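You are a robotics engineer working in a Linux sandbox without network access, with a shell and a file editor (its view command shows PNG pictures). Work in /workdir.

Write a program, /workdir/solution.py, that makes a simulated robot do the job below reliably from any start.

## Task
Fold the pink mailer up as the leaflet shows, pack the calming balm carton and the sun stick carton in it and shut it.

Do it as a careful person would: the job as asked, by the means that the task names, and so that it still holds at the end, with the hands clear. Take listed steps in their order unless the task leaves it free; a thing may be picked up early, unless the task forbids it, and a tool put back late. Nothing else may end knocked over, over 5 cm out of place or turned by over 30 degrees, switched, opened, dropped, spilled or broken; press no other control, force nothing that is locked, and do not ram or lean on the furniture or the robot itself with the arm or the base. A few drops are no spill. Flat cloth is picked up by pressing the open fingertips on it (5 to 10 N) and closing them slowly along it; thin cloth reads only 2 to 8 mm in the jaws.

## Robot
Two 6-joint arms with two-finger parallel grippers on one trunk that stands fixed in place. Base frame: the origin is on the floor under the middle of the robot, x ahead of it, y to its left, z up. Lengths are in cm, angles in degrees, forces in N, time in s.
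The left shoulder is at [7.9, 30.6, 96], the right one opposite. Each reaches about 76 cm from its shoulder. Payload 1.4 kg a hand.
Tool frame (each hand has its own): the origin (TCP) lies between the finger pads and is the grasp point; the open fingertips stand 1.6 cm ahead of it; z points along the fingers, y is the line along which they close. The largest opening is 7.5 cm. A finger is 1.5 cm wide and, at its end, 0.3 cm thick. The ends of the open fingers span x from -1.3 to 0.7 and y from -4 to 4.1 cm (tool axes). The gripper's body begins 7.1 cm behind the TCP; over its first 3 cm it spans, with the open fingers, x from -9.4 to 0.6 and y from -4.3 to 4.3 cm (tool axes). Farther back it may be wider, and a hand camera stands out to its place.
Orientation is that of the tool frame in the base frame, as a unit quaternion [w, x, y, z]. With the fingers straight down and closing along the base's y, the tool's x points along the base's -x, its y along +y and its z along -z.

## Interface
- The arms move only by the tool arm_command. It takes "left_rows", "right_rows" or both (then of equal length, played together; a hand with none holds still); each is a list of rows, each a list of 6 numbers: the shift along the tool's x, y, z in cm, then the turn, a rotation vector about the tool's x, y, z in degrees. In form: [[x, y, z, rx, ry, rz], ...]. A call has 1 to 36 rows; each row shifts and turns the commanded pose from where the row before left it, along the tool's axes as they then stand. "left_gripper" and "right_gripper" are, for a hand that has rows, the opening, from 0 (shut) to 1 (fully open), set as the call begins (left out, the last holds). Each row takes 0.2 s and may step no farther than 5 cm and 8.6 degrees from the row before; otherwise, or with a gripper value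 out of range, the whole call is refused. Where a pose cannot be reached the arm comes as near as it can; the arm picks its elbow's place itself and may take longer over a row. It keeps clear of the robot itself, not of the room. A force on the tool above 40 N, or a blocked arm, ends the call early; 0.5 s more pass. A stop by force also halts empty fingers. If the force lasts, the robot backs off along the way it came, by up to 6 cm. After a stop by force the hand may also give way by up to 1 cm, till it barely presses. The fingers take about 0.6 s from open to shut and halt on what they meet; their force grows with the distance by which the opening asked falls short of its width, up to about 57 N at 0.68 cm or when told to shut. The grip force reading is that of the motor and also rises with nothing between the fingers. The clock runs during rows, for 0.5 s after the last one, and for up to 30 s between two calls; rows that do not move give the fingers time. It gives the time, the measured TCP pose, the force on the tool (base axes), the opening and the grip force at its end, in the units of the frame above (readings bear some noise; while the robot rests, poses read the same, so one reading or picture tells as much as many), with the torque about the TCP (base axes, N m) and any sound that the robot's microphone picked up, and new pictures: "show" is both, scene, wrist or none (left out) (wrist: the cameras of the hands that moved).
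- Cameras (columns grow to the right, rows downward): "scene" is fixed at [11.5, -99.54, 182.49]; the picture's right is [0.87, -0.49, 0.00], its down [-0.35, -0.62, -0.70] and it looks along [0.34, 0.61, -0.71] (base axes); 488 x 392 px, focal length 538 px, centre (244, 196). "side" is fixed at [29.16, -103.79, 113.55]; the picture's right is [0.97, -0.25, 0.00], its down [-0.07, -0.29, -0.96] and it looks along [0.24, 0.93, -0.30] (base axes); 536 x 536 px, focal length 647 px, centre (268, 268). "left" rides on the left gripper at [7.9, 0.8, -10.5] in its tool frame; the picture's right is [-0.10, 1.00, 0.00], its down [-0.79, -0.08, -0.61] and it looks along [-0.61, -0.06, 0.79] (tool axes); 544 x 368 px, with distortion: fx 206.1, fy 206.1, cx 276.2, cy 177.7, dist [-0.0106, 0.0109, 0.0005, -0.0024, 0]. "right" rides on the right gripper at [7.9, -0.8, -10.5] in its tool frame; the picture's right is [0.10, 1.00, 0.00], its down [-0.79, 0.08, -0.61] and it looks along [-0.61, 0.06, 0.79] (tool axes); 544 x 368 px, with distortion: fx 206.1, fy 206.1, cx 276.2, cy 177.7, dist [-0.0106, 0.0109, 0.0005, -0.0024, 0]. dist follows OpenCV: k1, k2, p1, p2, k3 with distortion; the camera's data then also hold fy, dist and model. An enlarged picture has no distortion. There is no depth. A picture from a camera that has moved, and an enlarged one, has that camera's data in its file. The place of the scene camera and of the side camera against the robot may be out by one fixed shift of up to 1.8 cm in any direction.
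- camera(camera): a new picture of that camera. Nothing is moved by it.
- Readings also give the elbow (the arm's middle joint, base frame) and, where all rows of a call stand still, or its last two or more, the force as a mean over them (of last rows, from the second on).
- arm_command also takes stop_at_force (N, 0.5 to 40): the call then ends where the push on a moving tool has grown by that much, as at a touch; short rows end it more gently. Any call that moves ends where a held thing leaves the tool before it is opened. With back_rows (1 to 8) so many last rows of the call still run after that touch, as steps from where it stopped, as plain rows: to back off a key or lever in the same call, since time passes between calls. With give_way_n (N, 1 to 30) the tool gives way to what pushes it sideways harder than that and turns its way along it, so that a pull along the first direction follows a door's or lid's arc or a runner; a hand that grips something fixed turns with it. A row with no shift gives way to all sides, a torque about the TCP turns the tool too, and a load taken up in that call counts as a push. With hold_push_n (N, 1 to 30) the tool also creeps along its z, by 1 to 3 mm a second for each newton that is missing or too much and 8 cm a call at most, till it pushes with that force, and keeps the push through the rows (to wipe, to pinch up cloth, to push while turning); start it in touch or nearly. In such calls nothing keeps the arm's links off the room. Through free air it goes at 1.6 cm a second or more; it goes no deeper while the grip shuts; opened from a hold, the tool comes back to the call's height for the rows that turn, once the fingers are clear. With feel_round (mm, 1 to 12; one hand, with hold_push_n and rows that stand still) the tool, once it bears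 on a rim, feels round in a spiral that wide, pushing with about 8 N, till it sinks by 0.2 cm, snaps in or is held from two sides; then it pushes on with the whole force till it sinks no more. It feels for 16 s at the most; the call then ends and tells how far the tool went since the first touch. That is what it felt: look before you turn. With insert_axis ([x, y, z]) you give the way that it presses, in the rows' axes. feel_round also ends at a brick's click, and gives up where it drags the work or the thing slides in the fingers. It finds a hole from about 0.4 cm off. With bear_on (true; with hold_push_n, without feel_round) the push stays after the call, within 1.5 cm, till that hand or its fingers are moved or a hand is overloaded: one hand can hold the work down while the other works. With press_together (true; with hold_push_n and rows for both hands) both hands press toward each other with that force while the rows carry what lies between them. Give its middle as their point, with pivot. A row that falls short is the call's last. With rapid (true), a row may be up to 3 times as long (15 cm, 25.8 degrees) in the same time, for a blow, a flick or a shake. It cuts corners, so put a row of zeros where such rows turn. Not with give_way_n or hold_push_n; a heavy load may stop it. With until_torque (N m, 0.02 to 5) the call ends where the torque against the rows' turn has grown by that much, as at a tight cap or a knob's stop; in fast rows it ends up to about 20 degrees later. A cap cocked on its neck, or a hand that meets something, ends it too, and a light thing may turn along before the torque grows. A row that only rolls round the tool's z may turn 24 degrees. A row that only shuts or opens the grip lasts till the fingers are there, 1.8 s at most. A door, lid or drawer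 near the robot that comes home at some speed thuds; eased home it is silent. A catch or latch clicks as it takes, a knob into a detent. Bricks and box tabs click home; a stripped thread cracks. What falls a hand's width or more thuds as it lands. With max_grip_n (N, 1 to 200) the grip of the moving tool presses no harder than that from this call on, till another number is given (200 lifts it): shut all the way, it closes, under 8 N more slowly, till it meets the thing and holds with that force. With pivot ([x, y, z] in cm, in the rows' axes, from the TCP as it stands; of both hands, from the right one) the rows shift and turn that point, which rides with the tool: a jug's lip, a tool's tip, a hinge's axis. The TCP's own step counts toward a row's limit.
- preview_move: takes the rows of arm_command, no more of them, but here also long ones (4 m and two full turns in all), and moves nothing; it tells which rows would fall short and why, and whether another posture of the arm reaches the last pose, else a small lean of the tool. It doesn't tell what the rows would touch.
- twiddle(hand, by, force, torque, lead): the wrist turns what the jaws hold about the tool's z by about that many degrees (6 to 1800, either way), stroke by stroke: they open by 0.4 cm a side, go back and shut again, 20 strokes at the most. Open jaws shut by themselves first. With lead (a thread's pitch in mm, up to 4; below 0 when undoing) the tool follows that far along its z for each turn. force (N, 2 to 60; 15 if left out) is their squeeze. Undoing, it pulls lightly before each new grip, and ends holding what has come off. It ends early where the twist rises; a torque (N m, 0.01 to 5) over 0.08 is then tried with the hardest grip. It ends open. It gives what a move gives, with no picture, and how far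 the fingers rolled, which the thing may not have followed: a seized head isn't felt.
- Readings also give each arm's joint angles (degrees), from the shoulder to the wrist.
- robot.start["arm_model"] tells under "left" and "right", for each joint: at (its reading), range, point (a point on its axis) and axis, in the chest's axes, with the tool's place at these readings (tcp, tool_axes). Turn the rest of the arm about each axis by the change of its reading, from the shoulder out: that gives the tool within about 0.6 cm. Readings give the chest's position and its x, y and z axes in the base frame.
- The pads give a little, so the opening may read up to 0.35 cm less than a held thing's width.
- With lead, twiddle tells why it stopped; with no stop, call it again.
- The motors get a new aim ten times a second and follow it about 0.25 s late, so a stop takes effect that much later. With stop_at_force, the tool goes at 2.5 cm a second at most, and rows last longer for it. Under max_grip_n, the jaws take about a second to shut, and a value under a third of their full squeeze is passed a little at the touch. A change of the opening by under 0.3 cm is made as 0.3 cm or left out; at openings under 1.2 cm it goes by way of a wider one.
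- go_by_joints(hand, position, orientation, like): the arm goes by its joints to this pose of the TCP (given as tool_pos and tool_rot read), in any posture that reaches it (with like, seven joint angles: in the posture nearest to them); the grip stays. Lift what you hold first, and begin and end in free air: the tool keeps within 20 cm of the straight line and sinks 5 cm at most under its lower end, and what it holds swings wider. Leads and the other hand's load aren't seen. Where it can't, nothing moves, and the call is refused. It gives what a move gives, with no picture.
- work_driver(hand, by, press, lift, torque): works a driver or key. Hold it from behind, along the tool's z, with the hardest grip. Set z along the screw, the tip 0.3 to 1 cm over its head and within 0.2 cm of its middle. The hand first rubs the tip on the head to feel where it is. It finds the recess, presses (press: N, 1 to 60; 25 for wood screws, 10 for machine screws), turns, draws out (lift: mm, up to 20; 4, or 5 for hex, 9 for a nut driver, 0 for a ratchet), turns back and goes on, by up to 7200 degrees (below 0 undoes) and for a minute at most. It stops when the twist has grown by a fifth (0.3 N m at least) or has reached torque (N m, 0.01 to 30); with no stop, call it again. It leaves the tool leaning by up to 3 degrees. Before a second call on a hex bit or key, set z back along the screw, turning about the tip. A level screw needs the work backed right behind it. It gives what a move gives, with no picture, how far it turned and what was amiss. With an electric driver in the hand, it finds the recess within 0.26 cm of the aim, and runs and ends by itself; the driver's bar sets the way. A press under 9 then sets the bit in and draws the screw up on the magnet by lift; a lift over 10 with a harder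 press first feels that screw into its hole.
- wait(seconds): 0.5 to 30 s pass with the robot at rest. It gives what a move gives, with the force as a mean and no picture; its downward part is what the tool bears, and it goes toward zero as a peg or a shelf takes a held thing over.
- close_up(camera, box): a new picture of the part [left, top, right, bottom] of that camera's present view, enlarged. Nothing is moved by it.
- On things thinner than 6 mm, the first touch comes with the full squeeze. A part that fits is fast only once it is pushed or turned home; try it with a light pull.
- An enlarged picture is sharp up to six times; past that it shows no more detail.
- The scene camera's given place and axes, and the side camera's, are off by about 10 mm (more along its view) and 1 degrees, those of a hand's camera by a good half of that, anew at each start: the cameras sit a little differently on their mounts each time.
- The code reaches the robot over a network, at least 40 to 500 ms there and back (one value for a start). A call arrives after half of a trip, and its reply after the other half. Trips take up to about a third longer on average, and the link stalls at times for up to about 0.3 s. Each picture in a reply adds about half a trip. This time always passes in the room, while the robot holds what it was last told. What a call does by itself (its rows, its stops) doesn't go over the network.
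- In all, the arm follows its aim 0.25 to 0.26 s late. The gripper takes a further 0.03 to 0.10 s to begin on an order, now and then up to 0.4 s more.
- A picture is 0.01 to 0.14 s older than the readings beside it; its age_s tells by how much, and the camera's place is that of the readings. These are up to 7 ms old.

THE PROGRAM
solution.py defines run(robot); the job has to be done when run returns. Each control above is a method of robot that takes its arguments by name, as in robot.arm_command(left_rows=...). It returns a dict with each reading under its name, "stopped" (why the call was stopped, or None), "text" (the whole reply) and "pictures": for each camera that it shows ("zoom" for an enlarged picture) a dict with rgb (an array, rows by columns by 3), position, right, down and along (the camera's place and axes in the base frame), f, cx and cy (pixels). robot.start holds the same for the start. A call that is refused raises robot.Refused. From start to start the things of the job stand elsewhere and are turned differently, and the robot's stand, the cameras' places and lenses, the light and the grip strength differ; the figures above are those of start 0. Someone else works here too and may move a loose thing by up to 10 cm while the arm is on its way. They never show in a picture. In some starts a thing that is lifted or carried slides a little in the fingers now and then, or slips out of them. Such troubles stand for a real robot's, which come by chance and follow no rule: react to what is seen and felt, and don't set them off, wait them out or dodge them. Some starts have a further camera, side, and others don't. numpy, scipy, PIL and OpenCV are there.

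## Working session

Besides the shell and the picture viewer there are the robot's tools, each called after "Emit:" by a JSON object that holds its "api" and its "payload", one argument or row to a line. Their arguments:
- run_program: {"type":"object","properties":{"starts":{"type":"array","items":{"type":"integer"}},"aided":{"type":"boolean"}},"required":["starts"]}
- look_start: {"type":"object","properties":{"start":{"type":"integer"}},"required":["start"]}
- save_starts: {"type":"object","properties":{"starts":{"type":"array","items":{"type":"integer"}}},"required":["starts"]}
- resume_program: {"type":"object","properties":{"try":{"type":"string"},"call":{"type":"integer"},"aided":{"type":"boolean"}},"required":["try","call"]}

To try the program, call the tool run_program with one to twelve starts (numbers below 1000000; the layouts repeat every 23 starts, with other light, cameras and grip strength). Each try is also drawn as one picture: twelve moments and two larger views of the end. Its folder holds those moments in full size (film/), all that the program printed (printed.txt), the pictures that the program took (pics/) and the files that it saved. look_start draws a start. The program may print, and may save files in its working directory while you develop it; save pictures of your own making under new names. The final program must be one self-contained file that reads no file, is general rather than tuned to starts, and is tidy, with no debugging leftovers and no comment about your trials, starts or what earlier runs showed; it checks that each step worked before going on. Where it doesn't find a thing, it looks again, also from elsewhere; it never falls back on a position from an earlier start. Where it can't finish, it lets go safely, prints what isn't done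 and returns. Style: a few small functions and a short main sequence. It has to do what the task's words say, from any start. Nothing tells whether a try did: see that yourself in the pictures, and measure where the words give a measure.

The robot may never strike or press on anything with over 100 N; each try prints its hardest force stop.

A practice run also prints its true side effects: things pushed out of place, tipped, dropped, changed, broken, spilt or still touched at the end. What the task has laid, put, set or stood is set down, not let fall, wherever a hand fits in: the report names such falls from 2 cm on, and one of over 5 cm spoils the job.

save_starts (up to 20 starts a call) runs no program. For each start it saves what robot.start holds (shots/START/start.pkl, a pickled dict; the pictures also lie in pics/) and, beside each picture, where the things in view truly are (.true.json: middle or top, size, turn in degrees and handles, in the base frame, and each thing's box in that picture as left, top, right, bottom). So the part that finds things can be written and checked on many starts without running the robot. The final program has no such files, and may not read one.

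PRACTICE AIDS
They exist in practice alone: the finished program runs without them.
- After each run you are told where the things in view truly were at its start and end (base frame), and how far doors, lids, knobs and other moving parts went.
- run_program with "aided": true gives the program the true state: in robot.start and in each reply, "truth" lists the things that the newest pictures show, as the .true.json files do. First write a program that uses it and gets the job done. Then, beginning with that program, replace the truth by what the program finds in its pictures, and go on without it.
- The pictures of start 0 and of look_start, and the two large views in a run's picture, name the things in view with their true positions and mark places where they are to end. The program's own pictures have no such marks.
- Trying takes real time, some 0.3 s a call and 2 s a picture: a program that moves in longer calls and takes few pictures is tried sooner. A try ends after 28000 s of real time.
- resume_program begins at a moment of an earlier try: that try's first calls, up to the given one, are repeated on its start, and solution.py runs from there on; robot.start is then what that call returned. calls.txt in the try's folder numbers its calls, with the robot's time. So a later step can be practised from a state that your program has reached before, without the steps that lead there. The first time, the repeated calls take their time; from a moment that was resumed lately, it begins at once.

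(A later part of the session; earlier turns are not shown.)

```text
truly, parts that move: pink mailer left inner wall turns from 90 (shut) to 0 (open) degrees: 0 at the start, 0 to 110.3 on the way, 87 at the end; pink mailer left wall top turns from 90 (shut) to 0 (open) degrees: 0 at the start, 0 to 99.3 on the way, 92.4 at the end; pink mailer left front ear turns from 90 (shut) to 0 (open) degrees: -0 at the start, -0 to 165.3 on the way, 89.5 at the end; pink mailer left outer wall turns from 90 (shut) to 0 (open) degrees: -0 at the start, -0 to 90.5 on the way, 89.6 at the end; pink mailer right inner wall turns from 90 (shut) to 0 (open) degrees: 0 at the start, 0 to 112.6 on the way, 88.3 at the end; pink mailer right wall top turns from 90 (shut) to 0 (open) degrees: 0 at the start, 0 to 92 on the way, 91 at the end; pink mailer front wall turns from 90 (shut) to 0 (open) degrees: 0 at the start, 0 to 132.9 on the way, 89.3 at the end; pink mailer left back ear turns from 90 (shut) to 0 (open) degrees: 0 at the start, -77.8 to 161.2 on the way, 89.5 at the end
pack@381:the calming balm carton is not in the hand
592  t=957 lG=95 rG=95 lFE=90 rFE=90 lBE=90 rBE=90 lO=90 lW=92 lI=87 rO=90 rW=91 rI=88 
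The mailer is packed and shut.

start 82: the program ran to its end; ended at 884 s after 537 calls; force stops 0; side effects: none; picture: runs/110_start82/film.png
truly, at the start (base frame, cm): pink mailer middle [38.0, -6.7, 74.1], turned -104.0 degrees; calming balm carton middle [44.3, 21.7, 74.9], turned 158.0 degrees; pink mailer inside top [38.4, -6.8, 74.3], turned -104.0 degrees; sun stick carton middle [53.9, -29.7, 74.9], turned 46.0 degrees; pink mailer left front ear middle [32.2, 6.0, 74.1], turned to -0.0 degrees (shut 90.0, open 0.0); pink mailer left outer wall middle [40.8, 5.0, 74.1], turned to -0.0 degrees (shut 90.0, open 0.0); pink mailer left wall top middle [41.6, 8.3, 74.1], turned to 0.0 degrees (shut 90.0, open 0.0); pink mailer left inner wall middle [42.4, 11.7, 74.1], turned to 0.0 degrees (shut 90.0, open 0.0); pink mailer front wall middle [29.5, -4.7, 74.1], turned to 0.0 degrees (shut 90.0, open 0.0); pink mailer left back ear middle [49.0, 2.0, 74.1], turned to 0.0 degrees (shut 90.0, open 0.0); pink mailer back wall middle [46.6, -8.8, 74.1], turned to -0.0 degrees (shut 90.0, open 0.0); pink mailer right front ear middle [27.0, -15.4, 74.1], turned to -0.0 degrees (shut 90.0, open 0.0); pink mailer left lid wing middle [57.4, -1.0, 74.1], turned to 0.0 degrees (shut 90.0, open 0.0); pink mailer right outer wall middle [35.2, -18.4, 74.1], turned to -0.0 degrees (shut 90.0, open 0.0); pink mailer right inner wall middle [33.6, -25.1, 74.1], turned to 0.0 degrees (shut 90.0, open 0.0); pink mailer lid middle [55.0, -10.8, 74.1], turned to -0.0 degrees (shut 90.0, open 0.0)
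truly, at the end (base frame, cm): pink mailer middle [40.3, -0.8, 74.1], turned -94.0 degrees; calming balm carton middle [41.3, 1.9, 75.2], turned 87.0 degrees; pink mailer inside top [40.7, -0.8, 74.3], turned -94.0 degrees; sun stick carton middle [40.0, -4.6, 75.2], turned 82.0 degrees; pink mailer right wall top middle [39.8, -9.3, 80.4], turned to 91.9 degrees (shut 90.0, open 0.0); pink mailer right front ear middle [36.6, -9.1, 77.2], turned to 89.5 degrees (shut 90.0, open 0.0); pink mailer right outer wall middle [39.7, -9.7, 77.3], turned to 89.6 degrees (shut 90.0, open 0.0); pink mailer left wall top middle [40.8, 7.7, 80.4], turned to 93.3 degrees (shut 90.0, open 0.0); pink mailer right lid wing middle [39.9, -8.6, 77.9], turned to 89.1 degrees (shut 90.0, open 0.0); pink mailer right inner wall middle [39.8, -8.9, 77.3], turned to 87.5 degrees (shut 90.0, open 0.0); pink mailer left front ear middle [37.7, 7.9, 77.2], turned to 89.5 degrees (shut 90.0, open 0.0); pink mailer right back ear middle [42.9, -9.5, 77.1], turned to 89.5 degrees (shut 90.0, open 0.0); pink mailer left outer wall middle [40.9, 8.0, 77.3], turned to 89.6 degrees (shut 90.0, open 0.0); pink mailer left inner wall middle [40.8, 7.3, 77.3], turned to 86.1 degrees (shut 90.0, open 0.0); pink mailer left lid wing middle [40.9, 6.6, 77.9], turned to 95.4 degrees (shut 90.0, open 0.0); pink mailer left back ear middle [43.9, 7.5, 77.1], turned to 89.5 degrees (shut 90.0, open 0.0)
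truly, parts that move: pink mailer left front ear turns from 90 (shut) to 0 (open) degrees: -0 at the start, -0 to 169 on the way, 89.5 at the end; pink mailer left outer wall turns from 90 (shut) to 0 (open) degrees: -0 at the start, -0 to 90.4 on the way, 89.6 at the end; pink mailer left wall top turns from 90 (shut) to 0 (open) degrees: 0 at the start, 0 to 99.5 on the way, 93.3 at the end; pink mailer left inner wall turns from 90 (shut) to 0 (open) degrees: 0 at the start, 0 to 117.5 on the way, 86.1 at the end; pink mailer front wall turns from 90 (shut) to 0 (open) degrees: 0 at the start, 0 to 130.9 on the way, 89.4 at the end; pink mailer left back ear turns from 90 (shut) to 0 (open) degrees: 0 at the start, -76.2 to 163 on the way, 89.5 at the end; pink mailer back wall turns from 90 (shut) to 0 (open) degrees: -0 at the start, -0 to 160.4 on the way, 91 at the end; pink mailer right front ear turns from 90 (shut) to 0 (open) degrees: -0 at the start, -0 to 169 on the way, 89.5 at the end
537  t=884 lG=95 rG=89 lFE=90 rFE=90 lBE=90 rBE=90 lO=90 lW=93 lI=86 rO=90 rW=92 rI=88 
The mailer is packed and shut.

start 83: the program ran to its end; ended at 1198 s after 586 calls; force stops 0; side effects: none; picture: runs/110_start83/film.png
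truly, at the start (base frame, cm): pink mailer middle [47.9, 2.0, 74.1], turned 27.0 degrees; calming balm carton middle [47.5, 35.8, 74.9], turned -109.0 degrees; pink mailer inside top [47.7, 2.4, 74.3], turned 27.0 degrees; sun stick carton middle [40.5, -36.7, 74.9], turned -160.0 degrees; pink mailer left front ear middle [42.0, -10.7, 74.1], turned to -0.0 degrees (shut 90.0, open 0.0); pink mailer left inner wall middle [31.0, -6.5, 74.1], turned to 0.0 degrees (shut 90.0, open 0.0); pink mailer left wall top middle [34.0, -5.0, 74.1], turned to -0.0 degrees (shut 90.0, open 0.0); pink mailer left outer wall middle [37.2, -3.4, 74.1], turned to -0.0 degrees (shut 90.0, open 0.0); pink mailer front wall middle [51.8, -5.8, 74.1], turned to 0.0 degrees (shut 90.0, open 0.0); pink mailer left back ear middle [34.1, 4.8, 74.1], turned to 0.0 degrees (shut 90.0, open 0.0); pink mailer back wall middle [43.9, 9.9, 74.1], turned to -0.0 degrees (shut 90.0, open 0.0); pink mailer tuck flap middle [36.3, 24.9, 74.1], turned to -0.0 degrees (shut 90.0, open 0.0); pink mailer left lid wing middle [31.0, 13.1, 74.1], turned to 0.0 degrees (shut 90.0, open 0.0); pink mailer right front ear middle [61.6, -0.8, 74.1], turned to -0.0 degrees (shut 90.0, open 0.0); pink mailer right outer wall middle [58.6, 7.4, 74.1], turned to -0.0 degrees (shut 90.0, open 0.0); pink mailer lid middle [40.0, 17.6, 74.1], turned to -0.0 degrees (shut 90.0, open 0.0)
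truly, at the end (base frame, cm): pink mailer middle [41.3, -0.8, 74.1], turned -90.0 degrees; calming balm carton middle [42.3, 2.0, 75.2], turned -90.0 degrees; pink mailer inside top [41.7, -0.8, 74.3], turned -90.0 degrees; sun stick carton middle [42.2, -3.8, 75.2], turned -90.0 degrees; pink mailer right wall top middle [41.3, -9.3, 80.5], turned to 90.0 degrees (shut 90.0, open 0.0); pink mailer right front ear middle [38.1, -9.3, 77.2], turned to 89.5 degrees (shut 90.0, open 0.0); pink mailer left wall top middle [41.4, 7.7, 80.4], turned to 93.8 degrees (shut 90.0, open 0.0); pink mailer right outer wall middle [41.3, -9.7, 77.3], turned to 89.6 degrees (shut 90.0, open 0.0); pink mailer left front ear middle [38.2, 7.7, 77.2], turned to 89.5 degrees (shut 90.0, open 0.0); pink mailer right inner wall middle [41.3, -9.0, 77.4], turned to 89.4 degrees (shut 90.0, open 0.0); pink mailer right lid wing middle [41.4, -8.2, 77.9], turned to 97.4 degrees (shut 90.0, open 0.0); pink mailer left outer wall middle [41.4, 8.0, 77.3], turned to 89.6 degrees (shut 90.0, open 0.0); pink mailer left inner wall middle [41.4, 7.3, 77.3], turned to 85.5 degrees (shut 90.0, open 0.0); pink mailer left lid wing middle [41.5, 6.6, 77.9], turned to 98.1 degrees (shut 90.0, open 0.0); pink mailer right back ear middle [44.4, -9.3, 77.1], turned to 89.5 degrees (shut 90.0, open 0.0); pink mailer left back ear middle [44.5, 7.7, 77.1], turned to 89.5 degrees (shut 90.0, open 0.0)
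truly, parts that move: pink mailer left front ear turns from 90 (shut) to 0 (open) degrees: -0 at the start, -0.1 to 170.3 on the way, 89.5 at the end; pink mailer left inner wall turns from 90 (shut) to 0 (open) degrees: 0 at the start, -0.1 to 109.2 on the way, 85.5 at the end; pink mailer left wall top turns from 90 (shut) to 0 (open) degrees: -0 at the start, -0.1 to 99.2 on the way, 93.8 at the end; pink mailer left outer wall turns from 90 (shut) to 0 (open) degrees: -0 at the start, -0 to 90.5 on the way, 89.6 at the end; pink mailer front wall turns from 90 (shut) to 0 (open) degrees: 0 at the start, 0 to 132.2 on the way, 89.4 at the end; pink mailer left back ear turns from 90 (shut) to 0 (open) degrees: 0 at the start, -75.6 to 155.5 on the way, 89.5 at the end; pink mailer back wall turns from 90 (shut) to 0 (open) degrees: -0 at the start, -0 to 160.2 on the way, 90.9 at the end; pink mailer tuck flap turns from 90 (shut) to 0 (open) degrees: -0 at the start, -0 to 115.6 on the way, 88.1 at the end
crease_back@173:the back wall does not stay up
586  t=1196 lG=98 rG=97 lFE=90 rFE=90 lBE=90 rBE=90 lO=90 lW=94 lI=86 rO=90 rW=90 rI=89 
The mailer is packed and shut.

start 84: the program ran to its end; ended at 319 s after 222 calls; force stops 2, the hardest at 40 N; side effects: none; picture: runs/110_start84/film.png
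truly, at the start (base frame, cm): pink mailer middle [35.7, 7.8, 74.1], turned -95.0 degrees; calming balm carton middle [44.4, 42.8, 74.9], turned -148.0 degrees; pink mailer inside top [36.1, 7.8, 74.3], turned -95.0 degrees; sun stick carton middle [66.2, -12.6, 74.9], turned 64.0 degrees; pink mailer left outer wall middle [36.7, 19.8, 74.1], turned to -0.0 degrees (shut 90.0, open 0.0); pink mailer left wall top middle [37.0, 23.3, 74.1], turned to 0.0 degrees (shut 90.0, open 0.0); pink mailer left front ear middle [28.0, 19.5, 74.1], turned to -0.0 degrees (shut 90.0, open 0.0); pink mailer left inner wall middle [37.3, 26.7, 74.1], turned to 0.0 degrees (shut 90.0, open 0.0); pink mailer left back ear middle [45.2, 18.1, 74.1], turned to 0.0 degrees (shut 90.0, open 0.0); pink mailer front wall middle [27.0, 8.5, 74.1], turned to 0.0 degrees (shut 90.0, open 0.0); pink mailer back wall middle [44.5, 7.1, 74.1], turned to -0.0 degrees (shut 90.0, open 0.0); pink mailer left lid wing middle [53.9, 16.4, 74.1], turned to 0.0 degrees (shut 90.0, open 0.0); pink mailer lid middle [53.1, 6.4, 74.1], turned to -0.0 degrees (shut 90.0, open 0.0); pink mailer right front ear middle [26.2, -2.4, 74.1], turned to -0.0 degrees (shut 90.0, open 0.0); pink mailer right outer wall middle [34.7, -4.1, 74.1], turned to -0.0 degrees (shut 90.0, open 0.0); pink mailer right back ear middle [43.4, -3.8, 74.1], turned to 0.0 degrees (shut 90.0, open 0.0)
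truly, at the end (base frame, cm): pink mailer middle [40.5, 4.9, 74.1], turned -180.0 degrees; calming balm carton middle [44.1, 46.9, 74.9], turned -90.0 degrees; pink mailer inside top [40.5, 4.5, 74.3], turned -180.0 degrees; sun stick carton middle [43.5, -46.6, 74.9], turned 86.0 degrees; pink mailer front wall middle [40.4, 11.8, 77.0], turned to 66.0 degrees (shut 90.0, open 0.0); pink mailer left front ear middle [51.4, 11.9, 76.9], turned to 0.1 degrees (shut 90.0, open 0.0); pink mailer left outer wall middle [52.5, 5.0, 74.2], turned to 0.1 degrees (shut 90.0, open 0.0); pink mailer back wall middle [40.5, -3.3, 76.0], turned to 36.3 degrees (shut 90.0, open 0.0); pink mailer lid middle [40.5, -2.7, 82.4], turned to 87.7 degrees (shut 90.0, open 0.0); pink mailer right front ear middle [29.4, 11.7, 76.9], turned to 0.0 degrees (shut 90.0, open 0.0); pink mailer right outer wall middle [28.5, 4.8, 74.2], turned to 0.1 degrees (shut 90.0, open 0.0); pink mailer left wall top middle [56.0, 5.0, 74.2], turned to 0.0 degrees (shut 90.0, open 0.0); pink mailer left back ear middle [51.5, -3.1, 75.9], turned to 0.1 degrees (shut 90.0, open 0.0); pink mailer left lid wing middle [50.6, -2.7, 82.5], turned to -1.2 degrees (shut 90.0, open 0.0); pink mailer tuck flap middle [40.5, -0.9, 89.5], turned to -60.6 degrees (shut 90.0, open 0.0); pink mailer right back ear middle [29.5, -3.2, 75.9], turned to 0.0 degrees (shut 90.0, open 0.0)
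truly, parts that move: pink mailer left outer wall turns from 90 (shut) to 0 (open) degrees: -0 at the start, -0 to 0.1 on the way, 0.1 at the end; pink mailer left wall top turns from 90 (shut) to 0 (open) degrees: 0 at the start, 0 to 0 on the way, 0 at the end; pink mailer left front ear turns from 90 (shut) to 0 (open) degrees: -0 at the start, -0 to 0.1 on the way, 0.1 at the end; pink mailer left inner wall turns from 90 (shut) to 0 (open) degrees: 0 at the start, 0 to 0 on the way, -0 at the end; pink mailer left back ear turns from 90 (shut) to 0 (open) degrees: 0 at the start, 0 to 0.1 on the way, 0.1 at the end; pink mailer front wall turns from 90 (shut) to 0 (open) degrees: 0 at the start, 0 to 128.3 on the way, 66 at the end; pink mailer back wall turns from 90 (shut) to 0 (open) degrees: -0 at the start, -0 to 67 on the way, 36.3 at the end; pink mailer left lid wing turns from 90 (shut) to 0 (open) degrees: 0 at the start, -14.4 to 0.1 on the way, -1.2 at the end
crease_back@172:the back wall does not stay up
crease_back@195:stopped in row 6 (right hand): the force on t
crease_back@219:stopped in row 8 (right hand): the force on t
  FAILED [('crease_back', 942), ('slide_under', 894), ('move', 495), ('move', 397)]
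222  t=318 F=66 B=36 L=88 T=-61

start 85: the program ran to its end; ended at 921 s after 543 calls; force stops 0; side effects: none; picture: runs/110_start85/film.png
truly, at the start (base frame, cm): pink mailer middle [42.3, 0.9, 74.1], turned -85.0 degrees; calming balm carton middle [46.6, 33.6, 74.9], turned -32.0 degrees; pink mailer inside top [42.7, 1.0, 74.3], turned -85.0 degrees; sun stick carton middle [61.8, -38.6, 74.9], turned 4.0 degrees; pink mailer left front ear middle [32.7, 11.2, 74.1], turned to -0.0 degrees (shut 90.0, open 0.0); pink mailer left outer wall middle [41.3, 12.9, 74.1], turned to -0.0 degrees (shut 90.0, open 0.0); pink mailer front wall middle [33.5, 0.2, 74.1], turned to 0.0 degrees (shut 90.0, open 0.0); pink mailer left wall top middle [41.0, 16.4, 74.1], turned to 0.0 degrees (shut 90.0, open 0.0); pink mailer left inner wall middle [40.7, 19.8, 74.1], turned to 0.0 degrees (shut 90.0, open 0.0); pink mailer left back ear middle [50.0, 12.6, 74.1], turned to 0.0 degrees (shut 90.0, open 0.0); pink mailer right front ear middle [34.6, -10.8, 74.1], turned to -0.0 degrees (shut 90.0, open 0.0); pink mailer back wall middle [51.1, 1.7, 74.1], turned to -0.0 degrees (shut 90.0, open 0.0); pink mailer right outer wall middle [43.3, -11.0, 74.1], turned to -0.0 degrees (shut 90.0, open 0.0); pink mailer left lid wing middle [58.9, 12.4, 74.1], turned to 0.0 degrees (shut 90.0, open 0.0); pink mailer right wall top middle [43.6, -14.5, 74.1], turned to 0.0 degrees (shut 90.0, open 0.0); pink mailer right back ear middle [51.8, -9.3, 74.1], turned to 0.0 degrees (shut 90.0, open 0.0)
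truly, at the end (base frame, cm): pink mailer middle [40.1, -0.7, 74.1], turned -88.0 degrees; calming balm carton middle [40.2, 2.1, 75.2], turned -87.0 degrees; pink mailer inside top [40.5, -0.6, 74.3], turned -88.0 degrees; sun stick carton middle [40.8, -4.0, 75.2], turned -86.0 degrees; pink mailer right wall top middle [40.4, -9.2, 80.4], turned to 94.1 degrees (shut 90.0, open 0.0); pink mailer left wall top middle [39.8, 7.9, 80.4], turned to 90.4 degrees (shut 90.0, open 0.0); pink mailer right front ear middle [37.2, -9.3, 77.2], turned to 89.5 degrees (shut 90.0, open 0.0); pink mailer right outer wall middle [40.4, -9.5, 77.3], turned to 89.6 degrees (shut 90.0, open 0.0); pink mailer left front ear middle [36.6, 7.7, 77.2], turned to 89.5 degrees (shut 90.0, open 0.0); pink mailer right inner wall middle [40.4, -8.8, 77.3], turned to 85.2 degrees (shut 90.0, open 0.0); pink mailer right lid wing middle [40.5, -8.2, 77.9], turned to 93.4 degrees (shut 90.0, open 0.0); pink mailer left outer wall middle [39.8, 8.2, 77.3], turned to 89.6 degrees (shut 90.0, open 0.0); pink mailer left inner wall middle [39.8, 7.5, 77.3], turned to 88.9 degrees (shut 90.0, open 0.0); pink mailer left lid wing middle [40.0, 6.8, 77.9], turned to 95.6 degrees (shut 90.0, open 0.0); pink mailer right back ear middle [43.5, -9.1, 77.1], turned to 89.5 degrees (shut 90.0, open 0.0); pink mailer left back ear middle [42.9, 8.0, 77.1], turned to 89.5 degrees (shut 90.0, open 0.0)
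truly, parts that move: pink mailer left front ear turns from 90 (shut) to 0 (open) degrees: -0 at the start, -0.2 to 167.9 on the way, 89.5 at the end; pink mailer left outer wall turns from 90 (shut) to 0 (open) degrees: -0 at the start, -0 to 90.5 on the way, 89.6 at the end; pink mailer front wall turns from 90 (shut) to 0 (open) degrees: 0 at the start, 0 to 134.2 on the way, 89.3 at the end; pink mailer left wall top turns from 90 (shut) to 0 (open) degrees: 0 at the start, -0.1 to 99.3 on the way, 90.4 at the end; pink mailer left inner wall turns from 90 (shut) to 0 (open) degrees: 0 at the start, -0.1 to 106.4 on the way, 88.9 at the end; pink mailer left back ear turns from 90 (shut) to 0 (open) degrees: 0 at the start, -72.1 to 164.4 on the way, 89.5 at the end; pink mailer right front ear turns from 90 (shut) to 0 (open) degrees: -0 at the start, -0.2 to 165.4 on the way, 89.5 at the end; pink mailer back wall turns from 90 (shut) to 0 (open) degrees: -0 at the start, -0 to 159.1 on the way, 91.1 at the end
543  t=920 lG=96 rG=93 lFE=90 rFE=90 lBE=90 rBE=90 lO=90 lW=90 lI=89 rO=90 rW=94 rI=85 
The mailer is packed and shut.

start 86: the program ran to its end; ended at 985 s after 591 calls; force stops 0; side effects: none; picture: runs/110_start86/film.png
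truly, at the start (base frame, cm): pink mailer middle [49.0, -9.5, 74.1], turned 19.0 degrees; calming balm carton middle [30.7, 24.9, 74.9], turned -146.0 degrees; pink mailer inside top [48.9, -9.1, 74.3], turned 19.0 degrees; sun stick carton middle [43.5, -36.8, 74.9], turned 50.0 degrees; pink mailer left wall top middle [34.4, -14.6, 74.1], turned to 0.0 degrees (shut 90.0, open 0.0); pink mailer left inner wall middle [31.2, -15.7, 74.1], turned to 0.0 degrees (shut 90.0, open 0.0); pink mailer left outer wall middle [37.7, -13.4, 74.1], turned to -0.0 degrees (shut 90.0, open 0.0); pink mailer left front ear middle [41.5, -21.3, 74.1], turned to -0.0 degrees (shut 90.0, open 0.0); pink mailer left back ear middle [35.8, -4.9, 74.1], turned to 0.0 degrees (shut 90.0, open 0.0); pink mailer left lid wing middle [33.8, 3.7, 74.1], turned to 0.0 degrees (shut 90.0, open 0.0); pink mailer front wall middle [51.9, -17.7, 74.1], turned to 0.0 degrees (shut 90.0, open 0.0); pink mailer back wall middle [46.1, -1.1, 74.1], turned to -0.0 degrees (shut 90.0, open 0.0); pink mailer lid middle [43.2, 7.0, 74.1], turned to -0.0 degrees (shut 90.0, open 0.0); pink mailer tuck flap middle [40.5, 14.8, 74.1], turned to -0.0 degrees (shut 90.0, open 0.0); pink mailer right front ear middle [62.3, -14.0, 74.1], turned to -0.0 degrees (shut 90.0, open 0.0); pink mailer right outer wall middle [60.3, -5.5, 74.1], turned to -0.0 degrees (shut 90.0, open 0.0)
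truly, at the end (base frame, cm): pink mailer middle [40.8, -0.6, 74.1], turned -92.0 degrees; calming balm carton middle [41.8, 2.2, 75.2], turned -92.0 degrees; pink mailer inside top [41.2, -0.6, 74.3], turned -92.0 degrees; sun stick carton middle [40.7, -4.1, 75.2], turned 84.0 degrees; pink mailer right wall top middle [40.6, -9.2, 80.4], turned to 92.8 degrees (shut 90.0, open 0.0); pink mailer right front ear middle [37.4, -9.0, 77.2], turned to 89.5 degrees (shut 90.0, open 0.0); pink mailer left wall top middle [41.1, 7.9, 80.4], turned to 93.6 degrees (shut 90.0, open 0.0); pink mailer right outer wall middle [40.6, -9.5, 77.3], turned to 89.6 degrees (shut 90.0, open 0.0); pink mailer right inner wall middle [40.6, -8.8, 77.3], turned to 86.6 degrees (shut 90.0, open 0.0); pink mailer left front ear middle [37.9, 8.0, 77.2], turned to 89.5 degrees (shut 90.0, open 0.0); pink mailer right lid wing middle [40.7, -8.1, 77.9], turned to 95.2 degrees (shut 90.0, open 0.0); pink mailer left outer wall middle [41.1, 8.2, 77.3], turned to 89.6 degrees (shut 90.0, open 0.0); pink mailer right back ear middle [43.7, -9.2, 77.1], turned to 89.5 degrees (shut 90.0, open 0.0); pink mailer left inner wall middle [41.1, 7.5, 77.3], turned to 85.7 degrees (shut 90.0, open 0.0); pink mailer left lid wing middle [41.2, 6.8, 77.9], turned to 95.2 degrees (shut 90.0, open 0.0); pink mailer left back ear middle [44.2, 7.8, 77.1], turned to 89.5 degrees (shut 90.0, open 0.0)
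truly, parts that move: pink mailer left wall top turns from 90 (shut) to 0 (open) degrees: 0 at the start, -0.1 to 98 on the way, 93.6 at the end; pink mailer left inner wall turns from 90 (shut) to 0 (open) degrees: 0 at the start, -0.1 to 117.1 on the way, 85.7 at the end; pink mailer left outer wall turns from 90 (shut) to 0 (open) degrees: -0 at the start, -0 to 90.5 on the way, 89.6 at the end; pink mailer left front ear turns from 90 (shut) to 0 (open) degrees: -0 at the start, -0 to 166.9 on the way, 89.5 at the end; pink mailer left back ear turns from 90 (shut) to 0 (open) degrees: 0 at the start, -75.6 to 166.8 on the way, 89.5 at the end; pink mailer left lid wing turns from 90 (shut) to 0 (open) degrees: 0 at the start, 0 to 172 on the way, 95.2 at the end; pink mailer front wall turns from 90 (shut) to 0 (open) degrees: 0 at the start, 0 to 132.6 on the way, 89.3 at the end; pink mailer back wall turns from 90 (shut) to 0 (open) degrees: -0 at the start, -0 to 160.2 on the way, 91 at the end
591  t=984 lG=95 rG=95 lFE=90 rFE=90 lBE=90 rBE=90 lO=90 lW=94 lI=86 rO=90 rW=93 rI=87 
The mailer is packed and shut.

start 87: the program ran to its end; ended at 886 s after 548 calls; force stops 0; side effects: none; picture: runs/110_start87/film.png
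truly, at the start (base frame, cm): pink mailer middle [33.7, -5.7, 74.1], turned -137.0 degrees; calming balm carton middle [32.8, 38.7, 74.9], turned 3.0 degrees; pink mailer inside top [34.0, -5.9, 74.3], turned -137.0 degrees; sun stick carton middle [31.4, -30.9, 74.9], turned 64.0 degrees; pink mailer right outer wall middle [24.9, -13.8, 74.1], turned to -0.0 degrees (shut 90.0, open 0.0); pink mailer right back ear middle [31.6, -19.5, 74.1], turned to 0.0 degrees (shut 90.0, open 0.0); pink mailer right wall top middle [22.4, -16.2, 74.1], turned to 0.0 degrees (shut 90.0, open 0.0); pink mailer back wall middle [39.7, -12.1, 74.1], turned to -0.0 degrees (shut 90.0, open 0.0); pink mailer right inner wall middle [19.9, -18.6, 74.1], turned to 0.0 degrees (shut 90.0, open 0.0); pink mailer right front ear middle [19.7, -6.8, 74.1], turned to -0.0 degrees (shut 90.0, open 0.0); pink mailer front wall middle [27.7, 0.8, 74.1], turned to 0.0 degrees (shut 90.0, open 0.0); pink mailer right lid wing middle [38.3, -25.3, 74.1], turned to 0.0 degrees (shut 90.0, open 0.0); pink mailer lid middle [45.6, -18.4, 74.1], turned to -0.0 degrees (shut 90.0, open 0.0); pink mailer left back ear middle [47.6, -4.5, 74.1], turned to 0.0 degrees (shut 90.0, open 0.0); pink mailer left outer wall middle [42.5, 2.5, 74.1], turned to -0.0 degrees (shut 90.0, open 0.0); pink mailer left front ear middle [35.8, 8.2, 74.1], turned to -0.0 degrees (shut 90.0, open 0.0)
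truly, at the end (base frame, cm): pink mailer middle [39.9, -0.9, 74.1], turned -90.0 degrees; calming balm carton middle [40.9, 1.8, 75.2], turned 90.0 degrees; pink mailer inside top [40.3, -0.9, 74.3], turned -90.0 degrees; sun stick carton middle [40.9, -4.5, 75.2], turned 92.0 degrees; pink mailer right wall top middle [40.0, -9.4, 80.4], turned to 91.8 degrees (shut 90.0, open 0.0); pink mailer left wall top middle [39.9, 7.6, 80.4], turned to 93.8 degrees (shut 90.0, open 0.0); pink mailer right front ear middle [36.8, -9.4, 77.2], turned to 89.5 degrees (shut 90.0, open 0.0); pink mailer right outer wall middle [40.0, -9.7, 77.3], turned to 89.6 degrees (shut 90.0, open 0.0); pink mailer left front ear middle [36.8, 7.6, 77.2], turned to 89.5 degrees (shut 90.0, open 0.0); pink mailer right inner wall middle [40.0, -9.0, 77.3], turned to 87.6 degrees (shut 90.0, open 0.0); pink mailer right lid wing middle [40.0, -8.4, 78.0], turned to 95.5 degrees (shut 90.0, open 0.0); pink mailer left outer wall middle [39.9, 8.0, 77.3], turned to 89.6 degrees (shut 90.0, open 0.0); pink mailer left inner wall middle [39.9, 7.3, 77.3], turned to 85.6 degrees (shut 90.0, open 0.0); pink mailer left lid wing middle [40.0, 6.6, 78.0], turned to 94.3 degrees (shut 90.0, open 0.0); pink mailer right back ear middle [43.0, -9.4, 77.1], turned to 89.5 degrees (shut 90.0, open 0.0); pink mailer left back ear middle [43.0, 7.6, 77.1], turned to 89.5 degrees (shut 90.0, open 0.0)
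truly, parts that move: pink mailer right outer wall turns from 90 (shut) to 0 (open) degrees: -0 at the start, -0 to 90.4 on the way, 89.6 at the end; pink mailer right back ear turns from 90 (shut) to 0 (open) degrees: 0 at the start, -75.5 to 168.9 on the way, 89.5 at the end; pink mailer right wall top turns from 90 (shut) to 0 (open) degrees: 0 at the start, 0 to 92.4 on the way, 91.8 at the end; pink mailer back wall turns from 90 (shut) to 0 (open) degrees: -0 at the start, -0 to 160.2 on the way, 91 at the end; pink mailer right inner wall turns from 90 (shut) to 0 (open) degrees: 0 at the start, 0 to 119.5 on the way, 87.6 at the end; pink mailer right front ear turns from 90 (shut) to 0 (open) degrees: -0 at the start, -0 to 168 on the way, 89.5 at the end; pink mailer front wall turns from 90 (shut) to 0 (open) degrees: 0 at the start, 0 to 126.9 on the way, 89.3 at the end; pink mailer right lid wing turns from 90 (shut) to 0 (open) degrees: 0 at the start, -1.5 to 172 on the way, 95.5 at the end
548  t=885 lG=94 rG=96 lFE=90 rFE=90 lBE=90 rBE=90 lO=90 lW=94 lI=86 rO=90 rW=92 rI=88 
The mailer is packed and shut.

start 88: the program ran to its end; ended at 918 s after 586 calls; force stops 0; side effects: none; picture: runs/110_start88/film.png
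truly, at the start (base frame, cm): pink mailer middle [52.7, -2.4, 74.1], turned 67.0 degrees; calming balm carton middle [37.0, 26.8, 74.9], turned 88.0 degrees; pink mailer inside top [52.3, -2.3, 74.3], turned 67.0 degrees; sun stick carton middle [38.6, -30.3, 74.9], turned 70.0 degrees; pink mailer tuck flap middle [28.9, 7.5, 74.1], turned to -0.0 degrees (shut 90.0, open 0.0); pink mailer lid middle [36.6, 4.3, 74.1], turned to -0.0 degrees (shut 90.0, open 0.0); pink mailer right lid wing middle [40.4, 13.5, 74.1], turned to 0.0 degrees (shut 90.0, open 0.0); pink mailer left lid wing middle [32.7, -5.0, 74.1], turned to 0.0 degrees (shut 90.0, open 0.0); pink mailer back wall middle [44.5, 1.0, 74.1], turned to -0.0 degrees (shut 90.0, open 0.0); pink mailer left back ear middle [40.4, -9.3, 74.1], turned to 0.0 degrees (shut 90.0, open 0.0); pink mailer right back ear middle [48.9, 11.0, 74.1], turned to 0.0 degrees (shut 90.0, open 0.0); pink mailer left wall top middle [46.7, -16.7, 74.1], turned to 0.0 degrees (shut 90.0, open 0.0); pink mailer left inner wall middle [45.4, -19.9, 74.1], turned to 0.0 degrees (shut 90.0, open 0.0); pink mailer left outer wall middle [48.0, -13.5, 74.1], turned to -0.0 degrees (shut 90.0, open 0.0); pink mailer right outer wall middle [57.3, 8.6, 74.1], turned to -0.0 degrees (shut 90.0, open 0.0); pink mailer right wall top middle [58.6, 11.8, 74.1], turned to 0.0 degrees (shut 90.0, open 0.0)
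truly, at the end (base frame, cm): pink mailer middle [39.9, -0.9, 74.1], turned -89.0 degrees; calming balm carton middle [40.1, 1.9, 75.2], turned 91.0 degrees; pink mailer inside top [40.3, -0.9, 74.3], turned -89.0 degrees; sun stick carton middle [40.4, -3.9, 75.2], turned 93.0 degrees; pink mailer right wall top middle [40.0, -9.4, 80.4], turned to 93.6 degrees (shut 90.0, open 0.0); pink mailer left wall top middle [39.8, 7.6, 80.5], turned to 88.5 degrees (shut 90.0, open 0.0); pink mailer right front ear middle [36.8, -9.5, 77.2], turned to 89.5 degrees (shut 90.0, open 0.0); pink mailer right outer wall middle [40.0, -9.8, 77.3], turned to 89.6 degrees (shut 90.0, open 0.0); pink mailer left front ear middle [36.6, 7.6, 77.2], turned to 89.5 degrees (shut 90.0, open 0.0); pink mailer right inner wall middle [40.0, -9.1, 77.3], turned to 85.8 degrees (shut 90.0, open 0.0); pink mailer right lid wing middle [40.1, -8.4, 77.9], turned to 95.8 degrees (shut 90.0, open 0.0); pink mailer left outer wall middle [39.8, 7.9, 77.3], turned to 89.6 degrees (shut 90.0, open 0.0); pink mailer left inner wall middle [39.8, 7.2, 77.4], turned to 90.8 degrees (shut 90.0, open 0.0); pink mailer left lid wing middle [39.9, 6.6, 77.9], turned to 94.8 degrees (shut 90.0, open 0.0); pink mailer right back ear middle [43.1, -9.4, 77.1], turned to 89.5 degrees (shut 90.0, open 0.0); pink mailer left back ear middle [42.9, 7.6, 77.1], turned to 89.5 degrees (shut 90.0, open 0.0)
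truly, parts that move: pink mailer tuck flap turns from 90 (shut) to 0 (open) degrees: -0 at the start, -0 to 133 on the way, 88.4 at the end; pink mailer lid turns from 90 (shut) to 0 (open) degrees: -0 at the start, -58.6 to 91.2 on the way, 91.2 at the end; pink mailer right lid wing turns from 90 (shut) to 0 (open) degrees: 0 at the start, -7 to 172 on the way, 95.8 at the end; pink mailer left lid wing turns from 90 (shut) to 0 (open) degrees: 0 at the start, 0 to 172 on the way, 94.8 at the end; pink mailer back wall turns from 90 (shut) to 0 (open) degrees: -0 at the start, -0 to 160.1 on the way, 91.2 at the end; pink mailer left back ear turns from 90 (shut) to 0 (open) degrees: 0 at the start, -75.2 to 157.4 on the way, 89.5 at the end; pink mailer right back ear turns from 90 (shut) to 0 (open) degrees: 0 at the start, -75.2 to 170.9 on the way, 89.5 at the end; pink mailer left wall top turns from 90 (shut) to 0 (open) degrees: 0 at the start, 0 to 99.6 on the way, 88.5 at the end
586  t=918 lG=95 rG=96 lFE=90 rFE=90 lBE=90 rBE=90 lO=90 lW=88 lI=91 rO=90 rW=94 rI=86 
The mailer is packed and shut.
```

```bash
cd /workdir; wc -l dev/*.py; ls runs | tail -15
```

```text
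    32 dev/a2.py
    22 dev/a3.py
    22 dev/a4.py
    15 dev/a5.py
    12 dev/a6.py
   245 dev/arm.py
   135 dev/arm_old.py
    11 dev/b.py
    80 dev/base0.py
    99 dev/base1.py
   102 dev/dbg.py
    60 dev/dbg_old.py
     7 dev/doc.py
    15 dev/e1.py
    16 dev/e10.py
    21 dev/e11.py
    22 dev/e12.py
    22 dev/e13.py
    18 dev/e14.py
     9 dev/e15.py
     6 dev/e16.py
     4 dev/e17.py
    15 dev/e18.py
    10 dev/e19.py
    17 dev/e2.py
     5 dev/e20.py
     5 dev/e21.py
     5 dev/e22.py
    15 dev/e23.py
     9 dev/e24.py
    18 dev/e3.py
    27 dev/e4.py
    26 dev/e5.py
    29 dev/e6.py
    36 dev/e7.py
    15 dev/e8.py
     7 dev/e9.py
     5 dev/ed.py
    42 dev/fb.py
     9 dev/g1.py
    18 dev/g10.py
     6 dev/g11.py
     8 dev/g12.py
    12 dev/g13.py
    15 dev/g14.py
    19 dev/g2.py
    19 dev/g3.py
    22 dev/g4.py
    17 dev/g5.py
     8 dev/g6.py
    24 dev/g7.py
    28 dev/g8.py
     4 dev/g9.py
    41 dev/gb.py
    72 dev/geo.py
    52 dev/head.py
    11 dev/lg.py
    10 dev/lv.py
    12 dev/mont.py
   111 dev/ops.py
   160 dev/ops_old.py
   111 dev/ops_proto.py
    18 dev/pv.py
   769 dev/steps.py
   745 dev/steps_089.py
   764 dev/steps_099.py
    13 dev/t.py
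    14 dev/t2.py
    16 dev/t3.py
     7 dev/t4.py
     6 dev/t5.py
     7 dev/t6.py
   297 dev/vis.py
   216 dev/vis_old.py
    11 dev/vt.py
     1 dev/x0.py
    32 dev/x1.py
    17 dev/x2.py
     4 dev/x3.py
    14 dev/x4.py
    12 dev/x5.py
     5 dev/x6.py
    17 dev/x7.py
  5035 total
105_start70
106_start70
107_start70
108_start70
109_start70
110_start79
110_start80
110_start81
110_start82
110_start83
110_start84
110_start85
110_start86
110_start87
110_start88
```

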